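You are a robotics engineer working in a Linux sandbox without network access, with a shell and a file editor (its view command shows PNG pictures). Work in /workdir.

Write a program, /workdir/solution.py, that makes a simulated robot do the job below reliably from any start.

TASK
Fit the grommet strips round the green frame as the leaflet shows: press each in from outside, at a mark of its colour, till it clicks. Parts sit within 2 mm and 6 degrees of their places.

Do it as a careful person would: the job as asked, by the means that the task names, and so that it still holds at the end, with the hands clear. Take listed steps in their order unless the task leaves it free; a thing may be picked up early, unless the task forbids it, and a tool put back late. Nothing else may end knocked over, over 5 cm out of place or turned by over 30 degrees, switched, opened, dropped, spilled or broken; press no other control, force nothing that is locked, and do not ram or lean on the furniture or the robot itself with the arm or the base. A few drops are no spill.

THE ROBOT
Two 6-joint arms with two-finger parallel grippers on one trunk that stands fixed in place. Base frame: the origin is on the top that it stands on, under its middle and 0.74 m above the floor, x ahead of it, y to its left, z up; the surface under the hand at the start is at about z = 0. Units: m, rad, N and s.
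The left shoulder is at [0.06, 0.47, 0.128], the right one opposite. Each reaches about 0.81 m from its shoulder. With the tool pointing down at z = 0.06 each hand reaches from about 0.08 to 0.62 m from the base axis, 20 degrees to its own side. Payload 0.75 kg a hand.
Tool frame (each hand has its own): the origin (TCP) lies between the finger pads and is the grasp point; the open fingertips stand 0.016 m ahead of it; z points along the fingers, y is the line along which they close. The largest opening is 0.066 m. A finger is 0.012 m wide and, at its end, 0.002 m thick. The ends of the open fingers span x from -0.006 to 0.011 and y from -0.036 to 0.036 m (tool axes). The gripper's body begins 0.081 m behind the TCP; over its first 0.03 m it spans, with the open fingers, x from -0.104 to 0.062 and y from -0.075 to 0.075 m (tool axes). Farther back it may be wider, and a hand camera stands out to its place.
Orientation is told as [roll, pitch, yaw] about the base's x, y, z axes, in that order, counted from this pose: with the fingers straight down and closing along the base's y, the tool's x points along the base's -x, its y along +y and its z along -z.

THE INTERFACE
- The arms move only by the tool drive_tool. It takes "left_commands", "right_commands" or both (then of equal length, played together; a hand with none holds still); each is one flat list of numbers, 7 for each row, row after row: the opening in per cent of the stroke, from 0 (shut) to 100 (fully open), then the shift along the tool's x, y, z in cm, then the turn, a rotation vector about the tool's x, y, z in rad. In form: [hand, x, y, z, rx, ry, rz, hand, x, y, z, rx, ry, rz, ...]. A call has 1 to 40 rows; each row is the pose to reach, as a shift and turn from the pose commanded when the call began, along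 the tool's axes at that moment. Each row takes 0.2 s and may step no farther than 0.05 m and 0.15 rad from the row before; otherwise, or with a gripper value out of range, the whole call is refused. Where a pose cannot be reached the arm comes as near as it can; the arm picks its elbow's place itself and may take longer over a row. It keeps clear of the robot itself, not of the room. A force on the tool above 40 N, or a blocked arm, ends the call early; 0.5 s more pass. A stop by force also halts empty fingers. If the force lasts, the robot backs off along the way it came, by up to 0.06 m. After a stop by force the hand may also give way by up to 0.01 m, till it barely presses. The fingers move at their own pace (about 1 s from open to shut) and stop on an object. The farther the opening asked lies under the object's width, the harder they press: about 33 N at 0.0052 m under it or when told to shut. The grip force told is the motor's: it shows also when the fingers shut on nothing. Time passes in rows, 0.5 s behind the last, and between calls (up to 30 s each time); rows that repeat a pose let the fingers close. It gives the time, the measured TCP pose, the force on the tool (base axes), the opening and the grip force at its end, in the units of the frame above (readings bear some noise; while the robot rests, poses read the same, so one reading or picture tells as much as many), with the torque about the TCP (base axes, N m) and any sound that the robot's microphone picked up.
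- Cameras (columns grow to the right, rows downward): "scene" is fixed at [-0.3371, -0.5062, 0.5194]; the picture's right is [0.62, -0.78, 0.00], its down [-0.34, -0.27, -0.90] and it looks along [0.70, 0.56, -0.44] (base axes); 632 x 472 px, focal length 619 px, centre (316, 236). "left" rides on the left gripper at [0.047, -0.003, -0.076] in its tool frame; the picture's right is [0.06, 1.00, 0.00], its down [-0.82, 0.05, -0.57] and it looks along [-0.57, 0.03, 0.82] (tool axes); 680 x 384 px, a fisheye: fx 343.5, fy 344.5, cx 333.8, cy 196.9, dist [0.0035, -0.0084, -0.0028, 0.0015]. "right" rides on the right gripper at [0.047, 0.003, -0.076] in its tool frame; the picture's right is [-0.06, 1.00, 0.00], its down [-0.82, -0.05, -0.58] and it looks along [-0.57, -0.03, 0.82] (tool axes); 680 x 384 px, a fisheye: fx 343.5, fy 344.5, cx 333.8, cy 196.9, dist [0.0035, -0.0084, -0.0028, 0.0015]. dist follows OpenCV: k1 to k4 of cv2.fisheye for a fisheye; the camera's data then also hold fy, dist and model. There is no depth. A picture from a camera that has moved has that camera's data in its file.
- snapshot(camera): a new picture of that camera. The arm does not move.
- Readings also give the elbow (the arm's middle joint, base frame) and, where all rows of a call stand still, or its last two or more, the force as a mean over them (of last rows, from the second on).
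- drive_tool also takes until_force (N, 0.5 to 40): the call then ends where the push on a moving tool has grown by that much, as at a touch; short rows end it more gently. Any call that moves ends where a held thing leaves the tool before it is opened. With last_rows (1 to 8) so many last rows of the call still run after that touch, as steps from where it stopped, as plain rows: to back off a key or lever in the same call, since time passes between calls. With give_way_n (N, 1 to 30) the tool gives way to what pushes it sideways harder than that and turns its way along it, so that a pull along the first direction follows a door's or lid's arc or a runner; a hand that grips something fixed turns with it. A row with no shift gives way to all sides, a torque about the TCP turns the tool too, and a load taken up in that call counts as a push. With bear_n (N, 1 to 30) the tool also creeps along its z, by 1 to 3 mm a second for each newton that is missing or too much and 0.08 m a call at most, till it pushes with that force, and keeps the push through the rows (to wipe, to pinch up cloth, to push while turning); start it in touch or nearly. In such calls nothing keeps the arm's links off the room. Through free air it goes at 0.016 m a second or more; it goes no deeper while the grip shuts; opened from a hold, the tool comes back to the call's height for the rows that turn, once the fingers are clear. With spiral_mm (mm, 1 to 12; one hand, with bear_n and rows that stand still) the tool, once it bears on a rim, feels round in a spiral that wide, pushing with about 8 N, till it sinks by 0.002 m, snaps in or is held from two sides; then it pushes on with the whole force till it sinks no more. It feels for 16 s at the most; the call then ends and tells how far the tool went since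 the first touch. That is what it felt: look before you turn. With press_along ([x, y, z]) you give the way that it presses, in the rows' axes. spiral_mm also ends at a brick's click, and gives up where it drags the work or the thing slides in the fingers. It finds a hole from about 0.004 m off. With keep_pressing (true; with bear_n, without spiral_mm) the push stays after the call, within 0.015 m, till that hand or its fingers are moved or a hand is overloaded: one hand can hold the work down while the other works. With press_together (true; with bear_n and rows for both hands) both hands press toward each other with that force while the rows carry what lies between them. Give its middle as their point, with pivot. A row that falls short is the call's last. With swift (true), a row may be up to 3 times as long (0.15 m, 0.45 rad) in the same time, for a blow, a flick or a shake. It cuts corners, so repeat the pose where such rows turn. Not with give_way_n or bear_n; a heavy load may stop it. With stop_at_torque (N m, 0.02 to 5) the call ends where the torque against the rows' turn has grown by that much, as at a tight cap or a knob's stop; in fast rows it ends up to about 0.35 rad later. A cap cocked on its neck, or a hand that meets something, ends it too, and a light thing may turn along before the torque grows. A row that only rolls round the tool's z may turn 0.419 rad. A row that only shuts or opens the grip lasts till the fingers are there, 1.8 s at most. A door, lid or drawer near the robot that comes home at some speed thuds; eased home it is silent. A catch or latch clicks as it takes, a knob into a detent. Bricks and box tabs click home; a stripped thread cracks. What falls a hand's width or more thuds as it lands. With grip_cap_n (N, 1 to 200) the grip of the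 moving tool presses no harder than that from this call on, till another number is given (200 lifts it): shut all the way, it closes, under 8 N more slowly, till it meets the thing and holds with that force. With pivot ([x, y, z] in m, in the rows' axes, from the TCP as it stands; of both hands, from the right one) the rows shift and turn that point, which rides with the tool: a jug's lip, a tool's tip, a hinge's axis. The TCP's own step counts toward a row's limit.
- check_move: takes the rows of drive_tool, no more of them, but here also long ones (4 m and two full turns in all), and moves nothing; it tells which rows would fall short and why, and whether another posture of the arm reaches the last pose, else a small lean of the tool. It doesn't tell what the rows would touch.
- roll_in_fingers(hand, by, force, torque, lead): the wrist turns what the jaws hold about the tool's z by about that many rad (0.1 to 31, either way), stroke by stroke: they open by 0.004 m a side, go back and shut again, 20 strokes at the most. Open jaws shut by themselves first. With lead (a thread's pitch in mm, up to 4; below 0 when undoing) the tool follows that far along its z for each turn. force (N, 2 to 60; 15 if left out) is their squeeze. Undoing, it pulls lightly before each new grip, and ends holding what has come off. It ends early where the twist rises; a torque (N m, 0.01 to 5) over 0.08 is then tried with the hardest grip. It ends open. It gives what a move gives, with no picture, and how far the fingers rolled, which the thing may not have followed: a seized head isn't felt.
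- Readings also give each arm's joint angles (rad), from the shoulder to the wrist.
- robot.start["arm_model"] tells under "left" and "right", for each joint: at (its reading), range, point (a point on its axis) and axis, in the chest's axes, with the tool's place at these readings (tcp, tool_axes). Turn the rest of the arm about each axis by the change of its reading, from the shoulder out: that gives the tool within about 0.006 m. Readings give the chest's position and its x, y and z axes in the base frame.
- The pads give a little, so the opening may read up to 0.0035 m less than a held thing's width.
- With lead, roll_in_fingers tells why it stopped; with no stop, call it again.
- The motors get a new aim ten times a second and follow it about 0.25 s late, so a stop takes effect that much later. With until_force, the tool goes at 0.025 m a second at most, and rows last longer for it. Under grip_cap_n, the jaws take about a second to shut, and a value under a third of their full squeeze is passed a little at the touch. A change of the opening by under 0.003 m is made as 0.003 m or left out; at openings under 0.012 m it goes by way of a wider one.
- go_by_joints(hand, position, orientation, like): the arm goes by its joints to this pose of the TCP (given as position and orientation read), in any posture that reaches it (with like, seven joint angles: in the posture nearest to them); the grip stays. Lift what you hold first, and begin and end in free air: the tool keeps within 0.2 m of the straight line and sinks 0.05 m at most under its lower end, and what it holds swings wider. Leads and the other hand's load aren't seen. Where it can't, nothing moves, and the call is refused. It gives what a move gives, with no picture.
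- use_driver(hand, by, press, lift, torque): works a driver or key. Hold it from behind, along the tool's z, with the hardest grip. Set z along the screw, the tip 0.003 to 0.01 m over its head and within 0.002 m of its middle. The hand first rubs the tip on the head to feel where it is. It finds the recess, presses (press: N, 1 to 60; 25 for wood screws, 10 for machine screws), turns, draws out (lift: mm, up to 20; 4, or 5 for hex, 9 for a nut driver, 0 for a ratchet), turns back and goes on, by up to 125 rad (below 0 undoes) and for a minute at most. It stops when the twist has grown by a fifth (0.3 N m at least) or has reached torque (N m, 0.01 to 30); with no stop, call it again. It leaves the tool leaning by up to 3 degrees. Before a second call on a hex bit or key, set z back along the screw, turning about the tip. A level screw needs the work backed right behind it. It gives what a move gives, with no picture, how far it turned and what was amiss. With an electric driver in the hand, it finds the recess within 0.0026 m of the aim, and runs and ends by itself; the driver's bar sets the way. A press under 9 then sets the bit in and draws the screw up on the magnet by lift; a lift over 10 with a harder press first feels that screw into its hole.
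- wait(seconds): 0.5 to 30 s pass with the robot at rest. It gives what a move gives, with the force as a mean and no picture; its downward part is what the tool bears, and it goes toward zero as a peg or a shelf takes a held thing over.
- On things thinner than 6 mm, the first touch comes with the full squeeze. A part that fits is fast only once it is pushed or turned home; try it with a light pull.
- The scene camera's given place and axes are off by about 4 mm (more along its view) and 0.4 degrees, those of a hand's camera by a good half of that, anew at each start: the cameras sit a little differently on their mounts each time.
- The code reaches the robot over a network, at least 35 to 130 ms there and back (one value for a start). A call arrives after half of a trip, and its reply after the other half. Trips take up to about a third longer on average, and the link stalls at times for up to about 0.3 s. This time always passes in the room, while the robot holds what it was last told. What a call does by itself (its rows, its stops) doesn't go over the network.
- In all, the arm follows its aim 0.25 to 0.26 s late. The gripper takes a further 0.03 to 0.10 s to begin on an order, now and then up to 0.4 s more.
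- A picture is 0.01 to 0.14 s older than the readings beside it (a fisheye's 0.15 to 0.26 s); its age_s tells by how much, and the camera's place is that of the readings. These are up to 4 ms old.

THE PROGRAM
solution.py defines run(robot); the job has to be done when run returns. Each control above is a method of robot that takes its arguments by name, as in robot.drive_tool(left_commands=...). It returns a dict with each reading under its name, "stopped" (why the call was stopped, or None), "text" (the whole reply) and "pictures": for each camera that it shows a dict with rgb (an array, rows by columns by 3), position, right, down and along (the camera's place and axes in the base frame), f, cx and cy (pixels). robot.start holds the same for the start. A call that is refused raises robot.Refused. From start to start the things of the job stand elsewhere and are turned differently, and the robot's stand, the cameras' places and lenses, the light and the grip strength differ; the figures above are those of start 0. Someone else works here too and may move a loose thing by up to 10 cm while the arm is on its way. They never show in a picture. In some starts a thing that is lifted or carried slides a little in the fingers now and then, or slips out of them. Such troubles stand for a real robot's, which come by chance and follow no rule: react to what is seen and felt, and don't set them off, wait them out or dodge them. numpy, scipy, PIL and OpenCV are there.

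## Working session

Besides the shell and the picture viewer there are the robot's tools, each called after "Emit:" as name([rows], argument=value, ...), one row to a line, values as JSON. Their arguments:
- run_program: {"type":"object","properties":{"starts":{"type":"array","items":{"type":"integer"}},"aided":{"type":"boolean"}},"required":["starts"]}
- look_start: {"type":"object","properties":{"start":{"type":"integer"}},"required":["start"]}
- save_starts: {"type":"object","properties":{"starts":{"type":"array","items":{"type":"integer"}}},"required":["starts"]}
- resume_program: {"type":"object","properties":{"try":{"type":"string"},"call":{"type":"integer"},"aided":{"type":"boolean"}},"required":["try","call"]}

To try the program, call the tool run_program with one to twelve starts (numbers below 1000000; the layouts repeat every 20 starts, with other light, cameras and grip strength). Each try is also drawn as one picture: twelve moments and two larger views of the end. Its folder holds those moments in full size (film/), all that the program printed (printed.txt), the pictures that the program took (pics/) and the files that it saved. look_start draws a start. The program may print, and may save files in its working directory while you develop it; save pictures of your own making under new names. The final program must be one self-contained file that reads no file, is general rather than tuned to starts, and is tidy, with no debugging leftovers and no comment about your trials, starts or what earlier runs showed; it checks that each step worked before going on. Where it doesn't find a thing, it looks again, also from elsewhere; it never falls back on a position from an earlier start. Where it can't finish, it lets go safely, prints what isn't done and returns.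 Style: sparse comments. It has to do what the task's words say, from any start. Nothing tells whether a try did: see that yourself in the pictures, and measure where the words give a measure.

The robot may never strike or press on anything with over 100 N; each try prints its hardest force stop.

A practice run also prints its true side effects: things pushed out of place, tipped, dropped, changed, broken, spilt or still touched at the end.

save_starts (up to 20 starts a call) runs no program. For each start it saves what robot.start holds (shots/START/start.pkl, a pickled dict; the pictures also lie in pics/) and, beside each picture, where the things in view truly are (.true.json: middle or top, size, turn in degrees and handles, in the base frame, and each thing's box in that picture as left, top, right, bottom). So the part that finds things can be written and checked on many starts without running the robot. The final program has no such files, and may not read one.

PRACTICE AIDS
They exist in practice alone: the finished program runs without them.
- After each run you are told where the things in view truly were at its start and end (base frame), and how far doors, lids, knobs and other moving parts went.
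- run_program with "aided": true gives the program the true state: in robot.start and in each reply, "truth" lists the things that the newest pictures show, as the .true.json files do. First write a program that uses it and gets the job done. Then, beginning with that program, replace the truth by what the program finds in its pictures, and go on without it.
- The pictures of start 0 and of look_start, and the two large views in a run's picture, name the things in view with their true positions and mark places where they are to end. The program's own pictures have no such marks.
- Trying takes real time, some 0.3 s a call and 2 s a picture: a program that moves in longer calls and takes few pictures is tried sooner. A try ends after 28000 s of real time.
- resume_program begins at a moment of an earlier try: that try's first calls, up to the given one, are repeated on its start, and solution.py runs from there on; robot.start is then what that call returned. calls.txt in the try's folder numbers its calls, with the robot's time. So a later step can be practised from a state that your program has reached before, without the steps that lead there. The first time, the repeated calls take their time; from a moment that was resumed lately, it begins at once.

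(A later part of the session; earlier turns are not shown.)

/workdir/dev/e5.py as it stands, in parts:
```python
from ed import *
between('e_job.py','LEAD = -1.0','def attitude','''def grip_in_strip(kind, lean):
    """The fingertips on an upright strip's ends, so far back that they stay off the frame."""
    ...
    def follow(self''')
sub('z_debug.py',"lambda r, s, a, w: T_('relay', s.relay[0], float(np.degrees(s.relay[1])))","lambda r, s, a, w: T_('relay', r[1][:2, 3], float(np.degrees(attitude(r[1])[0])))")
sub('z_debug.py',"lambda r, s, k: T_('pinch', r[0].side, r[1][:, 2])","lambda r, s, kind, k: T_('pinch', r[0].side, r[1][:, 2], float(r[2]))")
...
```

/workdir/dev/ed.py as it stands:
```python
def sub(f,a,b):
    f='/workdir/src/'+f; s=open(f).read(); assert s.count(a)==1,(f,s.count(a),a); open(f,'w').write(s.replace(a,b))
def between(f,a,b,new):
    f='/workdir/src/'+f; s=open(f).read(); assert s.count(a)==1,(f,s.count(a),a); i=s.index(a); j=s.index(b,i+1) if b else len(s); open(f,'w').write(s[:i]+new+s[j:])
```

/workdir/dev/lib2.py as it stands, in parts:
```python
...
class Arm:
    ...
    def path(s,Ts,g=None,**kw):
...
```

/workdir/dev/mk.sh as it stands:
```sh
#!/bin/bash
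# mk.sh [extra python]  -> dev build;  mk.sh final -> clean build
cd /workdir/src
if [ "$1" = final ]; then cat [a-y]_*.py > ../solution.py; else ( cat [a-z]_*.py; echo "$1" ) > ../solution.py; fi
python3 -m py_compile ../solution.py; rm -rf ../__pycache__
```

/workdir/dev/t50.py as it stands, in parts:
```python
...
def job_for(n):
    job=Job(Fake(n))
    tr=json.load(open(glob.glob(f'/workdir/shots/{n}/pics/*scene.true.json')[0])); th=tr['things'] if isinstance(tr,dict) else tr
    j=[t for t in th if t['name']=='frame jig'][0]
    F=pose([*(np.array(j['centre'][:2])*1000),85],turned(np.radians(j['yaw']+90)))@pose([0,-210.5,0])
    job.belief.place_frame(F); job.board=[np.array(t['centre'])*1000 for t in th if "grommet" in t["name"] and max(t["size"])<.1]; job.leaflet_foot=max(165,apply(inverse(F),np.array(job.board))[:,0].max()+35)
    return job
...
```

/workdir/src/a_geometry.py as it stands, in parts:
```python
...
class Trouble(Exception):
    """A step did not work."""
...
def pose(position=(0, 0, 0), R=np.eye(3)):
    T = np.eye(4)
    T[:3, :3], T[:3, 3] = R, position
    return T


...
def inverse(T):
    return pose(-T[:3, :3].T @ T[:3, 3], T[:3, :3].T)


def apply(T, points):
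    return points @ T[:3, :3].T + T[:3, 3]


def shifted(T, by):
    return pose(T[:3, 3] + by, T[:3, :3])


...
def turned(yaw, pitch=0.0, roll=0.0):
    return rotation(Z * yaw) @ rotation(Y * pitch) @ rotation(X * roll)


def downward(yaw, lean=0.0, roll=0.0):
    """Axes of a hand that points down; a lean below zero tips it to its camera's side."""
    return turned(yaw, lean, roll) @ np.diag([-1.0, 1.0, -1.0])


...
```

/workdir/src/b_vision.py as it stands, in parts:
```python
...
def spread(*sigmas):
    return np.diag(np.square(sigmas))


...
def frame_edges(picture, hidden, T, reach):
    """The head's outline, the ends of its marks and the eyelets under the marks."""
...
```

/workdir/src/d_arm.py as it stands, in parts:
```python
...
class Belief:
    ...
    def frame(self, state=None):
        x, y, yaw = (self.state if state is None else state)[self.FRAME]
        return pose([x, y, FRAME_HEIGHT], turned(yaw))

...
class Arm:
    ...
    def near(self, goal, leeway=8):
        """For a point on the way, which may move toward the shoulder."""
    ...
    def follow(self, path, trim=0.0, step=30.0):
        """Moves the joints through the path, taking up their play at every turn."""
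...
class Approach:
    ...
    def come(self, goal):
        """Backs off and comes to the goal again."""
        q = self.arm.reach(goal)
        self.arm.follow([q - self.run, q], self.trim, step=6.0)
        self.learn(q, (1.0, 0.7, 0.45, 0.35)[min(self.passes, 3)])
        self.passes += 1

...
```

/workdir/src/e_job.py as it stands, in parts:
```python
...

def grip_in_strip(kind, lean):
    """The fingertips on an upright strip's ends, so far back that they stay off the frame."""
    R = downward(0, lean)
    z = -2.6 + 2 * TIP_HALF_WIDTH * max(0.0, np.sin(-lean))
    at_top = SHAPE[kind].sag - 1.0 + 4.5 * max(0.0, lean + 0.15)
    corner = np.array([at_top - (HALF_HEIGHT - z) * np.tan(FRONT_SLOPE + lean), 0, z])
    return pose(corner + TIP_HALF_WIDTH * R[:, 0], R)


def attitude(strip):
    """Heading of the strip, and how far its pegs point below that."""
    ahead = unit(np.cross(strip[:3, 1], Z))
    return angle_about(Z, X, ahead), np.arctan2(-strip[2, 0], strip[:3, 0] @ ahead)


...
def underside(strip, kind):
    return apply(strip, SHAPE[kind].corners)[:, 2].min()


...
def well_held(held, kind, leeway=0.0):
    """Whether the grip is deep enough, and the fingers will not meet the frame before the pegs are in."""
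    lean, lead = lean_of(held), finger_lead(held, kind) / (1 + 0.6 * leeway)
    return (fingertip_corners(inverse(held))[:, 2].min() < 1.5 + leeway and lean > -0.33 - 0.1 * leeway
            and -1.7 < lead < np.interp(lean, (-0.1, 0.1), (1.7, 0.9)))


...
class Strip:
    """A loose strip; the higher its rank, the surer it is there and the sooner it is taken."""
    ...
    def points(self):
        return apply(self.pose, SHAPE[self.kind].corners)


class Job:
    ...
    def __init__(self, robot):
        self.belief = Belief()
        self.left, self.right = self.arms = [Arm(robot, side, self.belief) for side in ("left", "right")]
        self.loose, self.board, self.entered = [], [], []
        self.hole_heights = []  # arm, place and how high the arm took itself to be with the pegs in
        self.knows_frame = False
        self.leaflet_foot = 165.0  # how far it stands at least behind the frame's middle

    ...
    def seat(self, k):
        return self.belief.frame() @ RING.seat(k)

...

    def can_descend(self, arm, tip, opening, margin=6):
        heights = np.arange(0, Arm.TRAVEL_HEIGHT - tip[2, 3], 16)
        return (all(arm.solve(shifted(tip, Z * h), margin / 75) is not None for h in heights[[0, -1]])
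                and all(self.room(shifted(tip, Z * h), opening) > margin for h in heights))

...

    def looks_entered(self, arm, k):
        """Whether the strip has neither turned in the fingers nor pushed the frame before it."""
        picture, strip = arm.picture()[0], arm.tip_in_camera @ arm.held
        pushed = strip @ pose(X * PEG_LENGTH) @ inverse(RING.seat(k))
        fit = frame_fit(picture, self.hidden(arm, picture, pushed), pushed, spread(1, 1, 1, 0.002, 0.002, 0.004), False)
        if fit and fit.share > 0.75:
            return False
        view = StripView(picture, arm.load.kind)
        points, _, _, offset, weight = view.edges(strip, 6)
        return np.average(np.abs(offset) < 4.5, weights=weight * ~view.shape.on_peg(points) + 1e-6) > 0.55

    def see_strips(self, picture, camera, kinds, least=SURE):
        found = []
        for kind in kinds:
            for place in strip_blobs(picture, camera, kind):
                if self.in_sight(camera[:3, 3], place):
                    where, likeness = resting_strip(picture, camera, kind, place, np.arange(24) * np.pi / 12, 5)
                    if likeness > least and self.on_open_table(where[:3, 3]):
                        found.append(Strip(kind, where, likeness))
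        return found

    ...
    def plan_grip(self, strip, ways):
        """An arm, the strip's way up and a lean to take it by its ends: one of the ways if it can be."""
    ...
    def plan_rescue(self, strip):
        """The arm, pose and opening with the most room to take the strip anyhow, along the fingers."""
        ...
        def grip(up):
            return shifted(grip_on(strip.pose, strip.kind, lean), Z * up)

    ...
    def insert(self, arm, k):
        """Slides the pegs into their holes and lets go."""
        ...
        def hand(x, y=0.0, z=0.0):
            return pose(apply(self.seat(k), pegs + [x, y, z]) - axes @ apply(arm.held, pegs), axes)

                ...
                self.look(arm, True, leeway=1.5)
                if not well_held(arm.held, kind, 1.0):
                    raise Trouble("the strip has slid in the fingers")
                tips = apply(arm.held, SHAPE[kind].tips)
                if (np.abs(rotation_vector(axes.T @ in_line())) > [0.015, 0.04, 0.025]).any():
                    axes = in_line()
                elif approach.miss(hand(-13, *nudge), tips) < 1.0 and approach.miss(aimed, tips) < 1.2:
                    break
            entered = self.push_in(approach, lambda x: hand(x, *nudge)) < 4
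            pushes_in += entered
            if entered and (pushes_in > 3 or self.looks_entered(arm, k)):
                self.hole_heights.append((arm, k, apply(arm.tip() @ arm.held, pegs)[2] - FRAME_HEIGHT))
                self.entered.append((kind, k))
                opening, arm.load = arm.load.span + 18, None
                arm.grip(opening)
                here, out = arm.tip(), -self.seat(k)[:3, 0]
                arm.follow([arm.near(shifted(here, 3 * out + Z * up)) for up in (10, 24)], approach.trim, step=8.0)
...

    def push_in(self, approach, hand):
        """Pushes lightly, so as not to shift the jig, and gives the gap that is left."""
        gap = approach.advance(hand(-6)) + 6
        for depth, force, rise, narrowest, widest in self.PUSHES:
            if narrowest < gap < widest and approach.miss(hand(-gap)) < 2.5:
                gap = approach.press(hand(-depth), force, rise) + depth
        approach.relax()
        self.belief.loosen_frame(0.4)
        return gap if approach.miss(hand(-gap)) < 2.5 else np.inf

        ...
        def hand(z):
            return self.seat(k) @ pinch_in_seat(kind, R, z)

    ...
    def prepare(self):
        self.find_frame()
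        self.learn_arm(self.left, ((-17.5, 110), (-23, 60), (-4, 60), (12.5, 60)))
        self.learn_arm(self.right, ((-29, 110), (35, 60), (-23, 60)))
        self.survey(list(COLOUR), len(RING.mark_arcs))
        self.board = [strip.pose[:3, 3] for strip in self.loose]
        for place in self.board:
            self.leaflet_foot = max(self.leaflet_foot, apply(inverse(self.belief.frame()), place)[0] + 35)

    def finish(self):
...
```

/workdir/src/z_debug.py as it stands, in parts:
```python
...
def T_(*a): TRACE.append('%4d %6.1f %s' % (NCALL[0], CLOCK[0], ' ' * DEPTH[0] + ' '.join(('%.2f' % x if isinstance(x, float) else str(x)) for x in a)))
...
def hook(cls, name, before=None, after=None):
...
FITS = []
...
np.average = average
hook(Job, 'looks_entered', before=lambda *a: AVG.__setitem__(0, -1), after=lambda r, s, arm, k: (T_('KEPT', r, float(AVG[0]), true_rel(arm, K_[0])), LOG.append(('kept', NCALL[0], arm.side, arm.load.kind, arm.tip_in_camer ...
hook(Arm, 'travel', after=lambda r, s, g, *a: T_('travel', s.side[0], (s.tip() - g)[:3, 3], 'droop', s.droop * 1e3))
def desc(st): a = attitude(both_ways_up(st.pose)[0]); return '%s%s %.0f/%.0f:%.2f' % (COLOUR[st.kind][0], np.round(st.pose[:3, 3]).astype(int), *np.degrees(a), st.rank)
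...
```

```bash
cd /workdir && python3 - <<'E'
import sys; sys.path.insert(0,'dev')
from ed import *
between('e_job.py','def grip_in_strip(kind, lean):','\n\ndef attitude','''def grip_in_strip(kind, lean):
    """The fingertips on an upright strip's ends, so far back that they stay off the frame."""
    R = downward(0, lean)
    z = -2.6 + 2 * TIP_HALF_WIDTH * max(0.0, np.sin(-lean))
    at_top = SHAPE[kind].sag + np.interp(lean, (-0.15, 0.12, 0.45), (-1.0, 0.2, 0.4))
    corner = np.array([at_top - (HALF_HEIGHT - z) * np.tan(FRONT_SLOPE + lean), 0, z])
    return pose(corner + TIP_HALF_WIDTH * R[:, 0], R)
''')
sub('e_job.py','''            and -1.7 < lead < np.interp(lean, (-0.1, 0.1), (1.7, 0.9)))''','''            and np.interp(lean, (0.1, 0.3), (-1.7, -1.1)) < lead < np.interp(lean, (-0.1, 0.2), (1.7, 0.7)))''')
sub('e_job.py','''    def looks_entered(self, arm, k):
        """Whether the strip has neither turned in the fingers nor pushed the frame before it."""
        picture, strip = arm.picture()[0], arm.tip_in_camera @ arm.held
''','''    def looks_entered(self, arm, picture, k):
        """Whether the strip has neither turned in the fingers nor pushed the frame before it."""
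        strip = arm.tip_in_camera @ arm.held
''')
sub('e_job.py','''    def see_strips(self, picture, camera, kinds, least=SURE):
''','''    def looks_shallow(self, arm, picture, k):
        """Whether the pegs are seen to be in so little that the strip would tip out when it is let go."""
        strip, to_frame = arm.tip_in_camera @ arm.held, inverse(RING.seat(k))
        hidden = self.hidden(arm, picture, strip @ pose(X * 2) @ to_frame)

        def measure(seat, reach):
            points, *rest = frame_edges(picture, hidden, seat @ to_frame, reach)
            return apply(to_frame, points), *rest

        prior = spread(2, 0.5, 0.4, 0.01, 0.03, 0.01)
        fit = max((Fit(picture, strip @ pose(X * gap), prior, measure, (5, 3, 2)) for gap in (1, 2.5, 4)),
                  key=lambda fit: fit.support * fit.share)
        return fit.share > 0.7 and fit.support > 3 and (inverse(strip) @ fit.pose)[0, 3] > 3.2

    def see_strips(self, picture, camera, kinds, least=SURE):
''')
between('e_job.py','''            entered = self.push_in(approach''','''    def push_in(self''','''            if self.push_in(approach, lambda x: hand(x, *nudge)) < 4:
                pushes_in, picture = pushes_in + 1, arm.picture()[0]
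                if pushes_in > 3 or self.looks_entered(arm, picture, k):
                    self.hole_heights.append((arm, k, apply(arm.tip() @ arm.held, pegs)[2] - FRAME_HEIGHT))
                    if self.shallow.count(k) > 3 or not self.looks_shallow(arm, picture, k):
                        return self.let_go(approach, k)
                    self.shallow.append(k)
                    approach.come(hand(-16))
                    raise Trouble("the pegs do not go far enough in with this grip")
            approach.come(hand(-16))
        raise Trouble("the pegs did not find their holes")

    def let_go(self, approach, k):
        arm = approach.arm
        self.entered.append((arm.load.kind, k))
        opening, arm.load = arm.load.span + 18, None
        arm.grip(opening)
        here, out = arm.tip(), -self.seat(k)[:3, 0]
        arm.follow([arm.near(shifted(here, 3 * out + Z * up)) for up in (10, 24)], approach.trim, step=8.0)

''')
sub('e_job.py','''        self.loose, self.board, self.entered = [], [], []
''','''        self.loose, self.board, self.entered = [], [], []
        self.shallow = []  # places where a grip kept the pegs from going in far enough
''')
sub('z_debug.py',"after=lambda r, s, arm, k: (T_('KEPT'","after=lambda r, s, arm, pic, k: (T_('KEPT'")
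sub('z_debug.py',"hook(Arm, 'travel'","hook(Job, 'looks_shallow', after=lambda r, s, arm, pic, k: T_('SEEN', r, *['%.2f/%.0f/%.2f' % ((inverse(arm.tip_in_camera @ arm.held) @ f.pose)[0, 3], f.support, f.share) for f in FITS[-3:]]))\nhook(Arm, 'travel'")
E
sed -n '/    def insert/,/    def push_in/p' src/e_job.py; cat dev/t50.py | head -30
```

```text
    def insertion_fits(self, arm, held, k, spare):
        poses = [self.seat(k) @ pose([x, 0, z]) @ inverse(held) for x, z in ((-26, 26), (-26, 0), (0, 0))]
        return all(arm.solve(T, spare) is not None and self.room(T, 0, False) > 0 for T in poses)

    def ways_to_insert(self, kind, k):
        """Arms and leans that serve this place, the best first."""
        def cost(way):
            arm, lean = way
            bend = arm.reach(self.seat(k) @ grip_in_strip(kind, lean))[2] - arm.chain.straight
            return abs(lean + 0.15) + max(0, lean - 0.3) + max(0, 0.9 - bend) + 0.35 * (arm is self.left)

        for spare in (0.12, 0.06):
            ways = [(arm, lean) for arm in self.arms for lean in self.LEANS
                    if self.insertion_fits(arm, inverse(grip_in_strip(kind, lean)), k, spare)]
            if ways:
                return sorted(ways, key=cost)
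        raise Trouble("no arm reaches the place")

    def plan_grip(self, strip, ways):
        """An arm, the strip's way up and a lean to take it by its ends: one of the ways if it can be."""
        turns = [T for T in both_ways_up(strip.pose) if abs(attitude(T)[1]) < 2.1]
        direct = [(arm, turns[0], lean) for arm, lean in ways if abs(lean + attitude(turns[0])[1]) < 0.7]
        others = [(arm, T, lean - attitude(T)[1]) for arm in self.arms[::-1] for T in turns
                  for lean in np.arange(-0.75, 0.56, 0.1)]
        for arm, T, lean in direct + sorted(others, key=lambda other: abs(other[2] + 0.15)):
            tip = grip_on(T, strip.kind, lean)
            if self.can_descend(arm, tip, strip.span + 14) and not self.crowded(strip, tip, strip.span + 14):
                return arm, T, lean
        return None

    def plan_rescue(self, strip):
        """The arm, pose and opening with the most room to take the strip anyhow, along the fingers."""
        points = strip.points()
        middle = np.r_[(points.max(0) + points.min(0))[:2] / 2, points[:, 2].min() + 1.5]
        options = []
        for yaw, lean in itertools.product(np.arange(16) * np.pi / 8, (0, -0.3, 0.3, -0.55, 0.55, -0.75, 0.7)):
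            R = downward(yaw, lean)
            tip = shifted(low_corner_at(middle, R), -R[:, 0] * [1, 1, 0] * 2.5 * np.sign(R[2, 0] - 1e-9))
            opening = np.ptp(points @ R[:, 1]) + 14
            room = min(self.room(tip @ pose(-Z * back), opening) for back in range(0, 71, 14))
            merit = min(room, 10) - 3 * abs(lean) - 6 * self.crowded(strip, tip, opening) - opening / 20
            options += [(merit, arm, tip, opening) for arm in self.arms if room > 0]
        for _, arm, tip, opening in sorted(options, key=lambda option: -option[0]):
            if arm.solve(tip, 0.08) is not None and self.can_descend(arm, tip @ pose(-Z * 70), opening, 3):
                return arm, tip, opening
        raise Trouble("the strip lies where no hand can take it")

    def free_spots(self):
        """Places on the bare table that both arms reach, the roomiest first."""
        spots = np.array([(x, y, 0.0) for x in range(110, 470, 18) for y in range(-160, 160, 18)])
        local = apply(inverse(self.belief.frame()), spots)
        taken = np.array(self.board + [strip.pose[:3, 3] for strip in self.loose] + [np.zeros(3)])
        free = np.min([np.hypot(*local.T[:2]) - 120, np.hypot(*spots.T[:2]) - 110, 100 - local[:, 0],
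                       np.linalg.norm(spots[:, None] - taken, axis=2).min(1) - 35]
                      + [2 * (600 - np.hypot(*(spots - arm.chain.shoulder).T[:2])) for arm in self.arms], 0)
        return [spots[i] for i in np.argsort(-free) if free[i] > 12]

    def plan_relay(self, arm, ways):
        """A pose on the bare table where this arm can leave its strip and the inserting arm take it."""
        kind, opening = arm.load.kind, arm.load.span + 14
        pitch = np.clip(lean_of(arm.held), -0.62, 0.5) - lean_of(arm.held)
        choices = []
        for spot, yaw in itertools.product(self.free_spots(), HEADINGS):
            down = pose(spot, turned(yaw, pitch))
            choices.append((shifted(down, -Z * underside(down, kind)), pose(spot + Z * HALF_HEIGHT, turned(yaw))))
        demands = [*itertools.product((14, 9), ways[:3]), *itertools.product((7,), ways + [(arm, -0.15)])]
        for margin, (taker, lean) in demands:
            for down, upright in choices:
                if (self.can_descend(taker, grip_on(upright, kind, lean), opening, margin)
                        and self.can_descend(arm, down @ inverse(arm.held), opening, margin)):
                    return down, upright
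        raise Trouble("there is no free spot to put the strip down")

    def plan_pinch(self, kind, k):
        ways = [(abs(abs(lean) - 0.4) + 0.06 * (lean > 0) + 0.25 * arm.parked, arm, yaw, lean) for arm in self.arms
                for yaw in (np.pi / 2, -np.pi / 2) for lean in np.arange(-0.5, 0.51, 0.1)]
        for _, arm, yaw, lean in sorted(ways, key=lambda way: way[0]):
            poses = [self.seat(k) @ pinch_in_seat(kind, downward(yaw, lean), z) for z in (-2, 26)]
            if all(arm.solve(T, 0.1) is not None and self.room(T, 0, False) > 5 for T in poses):
                return arm, downward(yaw, lean), 3.4 - 4.5 * abs(lean)
        raise Trouble("no arm reaches over the strip")

    # Handling.

    def spot_again(self, arm, strip):
        """The strip's pose from a new picture, or None if it does not lie about as expected."""
        headings = attitude(strip.pose)[0] + np.array([-0.15, 0, 0.15])
        where, likeness = resting_strip(*self.look(arm), strip.kind, strip.pose[:3, 3], headings, 42)
        return where if likeness > 0.47 else None

    def search_round(self, arm, kind, place):
        """Looks down on the table round a place where a strip has gone missing."""
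        known = [strip.pose[:2, 3] for strip in self.loose if strip.kind == kind]
        for yaw, back in ((0, 0), (0, 70), (0, -70), (1.5, 0), (-1.5, 0)):
            heading = yaw + angle_about(Z, X, place - arm.chain.shoulder)
            self.view_from(arm, *(place - turned(heading) @ X * (20 + back))[:2], 135, heading)
            found = [strip for strip in self.see_strips(*self.look(arm), [kind])
                     if np.linalg.norm(strip.pose[:2, 3] - place[:2]) < 150
                     and all(np.linalg.norm(strip.pose[:2, 3] - other) > 16 for other in known)]
            self.note(found)
            for strip in found:
                strip.rank += 0.5
            if found:
                return

    def pick(self, strip, ways):
        """Takes the strip by its ends, unless it turns out to lie otherwise than planned."""
        plan = self.plan_grip(strip, ways) if strip.rank > SURE else None
        if plan is None:
            return self.rescue(strip)
        arm, strip.pose, lean = plan
        self.use(arm)

        def grip(up):
            return shifted(grip_on(strip.pose, strip.kind, lean), Z * up)

        arm.opening = strip.span + 14
        arm.travel(grip(30))
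        approach = Approach(arm, grip(15), grip(0))
        approach.come(grip(18))
        planned = strip.pose
        for _ in range(3):
            where = self.spot_again(arm, strip)
            if where is None:
                self.loose.remove(strip)
                return self.search_round(arm, strip.kind, strip.pose[:3, 3])
            strip.pose = where
            if np.linalg.norm(to_vector(inverse(planned) @ where) / [14, 14, 14, 0.25, 0.25, 0.25]) > 1:
                return
            near = approach.miss(grip(15)) < 5
            approach.settle(grip(15), 1.0)
            if near:
                break
        approach.land(grip(0))
        arm.grip(0)
        self.loose.remove(strip)
        if not arm.grips(strip):
            arm.grip(strip.span + 14)
            return self.search_round(arm, strip.kind, strip.pose[:3, 3])
        held = inverse(arm.tip()) @ strip.pose
        arm.load = strip
        arm.held = arm.gripped = pose(held[:3, 3] * [1, 0, 1], downward(0, lean_of(held)).T)
        arm.lift(strip.pose[2, 3] + 25)
        self.look(arm)

    def rescue(self, strip):
        """Takes a strip that lies awkwardly anyhow, and moves it to the bare table."""
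        self.loose.remove(strip)
        arm, tip, opening = self.plan_rescue(strip)
        self.use(arm)
        arm.opening = opening
        arm.travel(tip @ pose(-Z * 70))
        arm.follow([arm.near(tip @ pose(-Z * back)) for back in (50, 32)])
        approach = Approach(arm, tip @ pose(-Z * 18), tip)
        approach.settle(tip @ pose(-Z * 20), 1.5)
        where, place = self.spot_again(arm, strip), strip.pose[:3, 3]
        moved = np.zeros(3) if where is None else where[:3, 3] - place
        eye = (arm.tip() @ inverse(arm.tip_in_camera))[:3, 3]
        gone = where is None and strip.rank > SURE and self.in_sight(eye, place, 10)
        if not gone and np.linalg.norm(moved) < 14:
            tip, strip.pose = shifted(tip, moved), shifted(strip.pose, moved)
            approach.settle(tip @ pose(-Z * 18), 1.5)
            approach.advance(tip)
            arm.grip(0)
        arm.follow([arm.near(tip @ pose(-Z * back)) for back in (20, 35, 50, 70)], step=12.0)
        if 1.5 < arm.width() < opening - 4:
            place, tip = self.plan_drop(arm, strip, tip)
            arm.travel(shifted(tip, Z * 25))
            approach = Approach(arm, shifted(tip, Z * 12), tip)
            approach.come(shifted(tip, Z * 16))
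            approach.advance(tip)
        arm.grip(opening)
        self.search_round(arm, strip.kind, place)

    def plan_drop(self, arm, strip, grip):
        """A spot on the bare table, and the hand's pose that leaves the strip there fit to be taken by its ends."""
        heading = attitude(both_ways_up(strip.pose)[0])[0]
        foot = pose([*strip.pose[:2, 3], underside(strip.pose, strip.kind)], turned(heading))
        for spot, yaw in itertools.product(self.free_spots(), HEADINGS):
            tip = pose(spot, turned(yaw)) @ inverse(foot) @ grip
            outcomes = (Strip(strip.kind, pose(spot + Z * HALF_HEIGHT, turned(yaw + off)), 1) for off in (-0.4, 0.4))
            if self.can_descend(arm, tip, 50) and all(self.plan_grip(outcome, []) for outcome in outcomes):
                return spot, tip
        raise Trouble("there is no free spot to put the strip down")

    def put_down(self, arm, ways):
        strip = arm.load
        down, upright = self.plan_relay(arm, ways)
        arm.travel(shifted(down @ inverse(arm.held), Z * 28))
        with contextlib.suppress(Trouble):
            self.look(arm)
        tip = down @ inverse(arm.held)
        approach = Approach(arm, shifted(tip, Z * 12), tip)
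        approach.come(shifted(tip, Z * 18))
        approach.advance(shifted(tip, Z * -2.0))
        arm.load, strip.pose, strip.rank = None, upright, 2.0
        self.note([strip])
        arm.grip(strip.span + 14)
        arm.lift(40)

    def fetch(self, kind, k):
        """Gets a strip into a hand, held so that it can go in at the place; gives that arm."""
        ways = self.ways_to_insert(kind, k)
        for _ in range(10):
            arm = next((arm for arm in self.arms if arm.load), None)
            if arm is None:
                for least in (SURE, DOUBTFUL):
                    if not any(strip.kind == kind for strip in self.loose):
                        self.survey([kind], 1, least)
                strips = [strip for strip in self.loose if strip.kind == kind]
                if not strips:
                    raise Missing(f"no loose {COLOUR[kind]} strip was found")
                self.pick(max(strips, key=lambda strip: strip.rank), ways)
            elif arm.load.kind == kind and well_held(arm.held, kind) and self.insertion_fits(arm, arm.held, k, 0.04):
                return arm
            else:
                self.put_down(arm, ways)
        raise Trouble("the strip could not be taken in a good grip")

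    def insert(self, arm, k):
        """Slides the pegs into their holes and lets go."""
        kind = arm.load.kind
        pegs = SHAPE[kind].tips.mean(0)

        def in_line():
            return (self.seat(k) @ inverse(arm.held))[:3, :3]

        def hand(x, y=0.0, z=0.0):
            return pose(apply(self.seat(k), pegs + [x, y, z]) - axes @ apply(arm.held, pegs), axes)

        self.left.clicked = self.right.clicked = False
        axes, eye = in_line(), inverse(arm.tip_in_camera @ arm.held)[:3, 3]
        arm.travel(hand(22 + 34 * eye[0] / eye[2], 0, 34))
        self.look(arm, True)
        axes = in_line()
        arm.follow([arm.near(hand(-24, 0, 32)), arm.reach(hand(-26))])
        approach = Approach(arm, hand(-13), hand(-2))
        approach.come(hand(-18))
        nearby = [z for other, place, z in self.hole_heights if other is arm and abs(place - k) < 7]
        pushes_in = 0
        for nudge in self.NUDGES + np.array([0, 0.15 + 0.6 * nearby[-1] if nearby else 0.45]):
            for _ in range(4):
                aimed = hand(-13, *nudge)
                approach.come(aimed)
                self.look(arm, True, leeway=1.5)
                if not well_held(arm.held, kind, 1.0):
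                    raise Trouble("the strip has slid in the fingers")
                tips = apply(arm.held, SHAPE[kind].tips)
                if (np.abs(rotation_vector(axes.T @ in_line())) > [0.015, 0.04, 0.025]).any():
                    axes = in_line()
                elif approach.miss(hand(-13, *nudge), tips) < 1.0 and approach.miss(aimed, tips) < 1.2:
                    break
            if self.push_in(approach, lambda x: hand(x, *nudge)) < 4:
                pushes_in, picture = pushes_in + 1, arm.picture()[0]
                if pushes_in > 3 or self.looks_entered(arm, picture, k):
                    self.hole_heights.append((arm, k, apply(arm.tip() @ arm.held, pegs)[2] - FRAME_HEIGHT))
                    if self.shallow.count(k) > 3 or not self.looks_shallow(arm, picture, k):
                        return self.let_go(approach, k)
                    self.shallow.append(k)
                    approach.come(hand(-16))
                    raise Trouble("the pegs do not go far enough in with this grip")
            approach.come(hand(-16))
        raise Trouble("the pegs did not find their holes")

    def let_go(self, approach, k):
        arm = approach.arm
        self.entered.append((arm.load.kind, k))
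        opening, arm.load = arm.load.span + 18, None
        arm.grip(opening)
        here, out = arm.tip(), -self.seat(k)[:3, 0]
        arm.follow([arm.near(shifted(here, 3 * out + Z * up)) for up in (10, 24)], approach.trim, step=8.0)

    def push_in(self, approach, hand):
exec(open('/workdir/dev/load.py').read())
class Fake:
    def __init__(s,n): s.start=start(n)
def job_for(n):
    job=Job(Fake(n))
    tr=json.load(open(glob.glob(f'/workdir/shots/{n}/pics/*scene.true.json')[0])); th=tr['things'] if isinstance(tr,dict) else tr
    j=[t for t in th if t['name']=='frame jig'][0]
    F=pose([*(np.array(j['centre'][:2])*1000),85],turned(np.radians(j['yaw']+90)))@pose([0,-210.5,0])
    job.belief.place_frame(F); job.board=[np.array(t['centre'])*1000 for t in th if "grommet" in t["name"] and max(t["size"])<.1]; job.leaflet_foot=max(165,apply(inverse(F),np.array(job.board))[:,0].max()+35)
    return job
if __name__=='__main__':
  for n in range(20):
    job=job_for(n); out=[]
    for kind,k in PLACES:
        try: w=job.ways_to_insert(kind,k)
        except Trouble: w=[]
        out.append('%s:%s'%(k,(w[0][0].side[0]+'%.2f'%w[0][1]+'/%d'%len(w)) if w else 'NONE'))
    print(n,np.round(job.belief.state[34:]*[1,1,57.3]),' '.join(o for o in out if '-0.15' not in o))
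```

```bash
cd /workdir && python3 - <<'E'
import sys; sys.path.insert(0,'dev')
from ed import *
sub('e_job.py','''        self.loose.remove(strip)
        arm, tip, opening = self.plan_rescue(strip)
''','''        self.loose.remove(strip)
        if strip.rank > 1:
            self.leaflet_is_behind(strip.points(), 6)
        arm, tip, opening = self.plan_rescue(strip)
''')
sub('e_job.py','''        for place in self.board:
            self.leaflet_foot = max(self.leaflet_foot, apply(inverse(self.belief.frame()), place)[0] + 35)
''','''        self.leaflet_is_behind(self.board, 35)
''')
sub('e_job.py','''    def can_descend(self''','''    def leaflet_is_behind(self, points, by):
        to_frame = inverse(self.belief.frame())
        self.leaflet_foot = max([self.leaflet_foot] + [apply(to_frame, point)[0] + by for point in points])

    def can_descend(self''')
E
cat > dev/t83.py <<'E'
__name__='x'; exec(open('/workdir/dev/t50.py').read())
rng=np.random.default_rng(0)
for n in map(int,sys.argv[1:]):
    job=job_for(n); F=job.belief.frame(); print('layout',n,F[:2,3],job.leaflet_foot); base=job.leaflet_foot
    ways=[(job.right,-.15),(job.left,-.15)]
    for x in (185,172,160,145,130):
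        row=''
        for y in range(200,-200,-20):
            p=apply(F,np.array([x,y,-80.])); job.leaflet_foot=base
            s=Strip(3,pose(p,turned(rng.uniform(-3.14,3.14),rng.choice([0,.405,-1.57]))),2); s.pose=shifted(s.pose,-Z*underside(s.pose,3))
            if job.plan_grip(s,ways): row+='.'
            else:
                job.leaflet_is_behind(s.points(),6)
                try: a=job.plan_rescue(s); row+=a[0].side[0]
                except Trouble: row+='#'
        print('%4d'%x,row)
E
time python3 dev/t83.py 0 6 4
```

```text
layout 0 [340.   98.5] 165
 185 lllllll###l##l#rrrrr
 172 llll#lll########rrrr
 160 lllllll########rrrrr
 145 llllll###l#####rrrr.
 130 ll.lllll########rrrr
layout 6 [341.65  36.3 ] 165
 185 llllllllll###rrrrrrr
 172 lllllll########r#rrr
 160 lllll##########rrrrr
 145 lllll###########rrr.
 130 lllllll########rrr..
layout 4 [340.   48.5] 165
 185 lllll#ll######l#rrrr
 172 ll#llll###l####rrrrr
 160 lll#l#l#######rrrrrr
 145 lllll##########rrrrr
 130 llllllll#######rrr..
real	1m10.544s
user	1m10.610s
sys	0m0.064s
```

```bash
cd /workdir && dev/mk.sh "PLACES = [PLACES[i] for i in (0,1,6)]"
```

```text
(no output)
```

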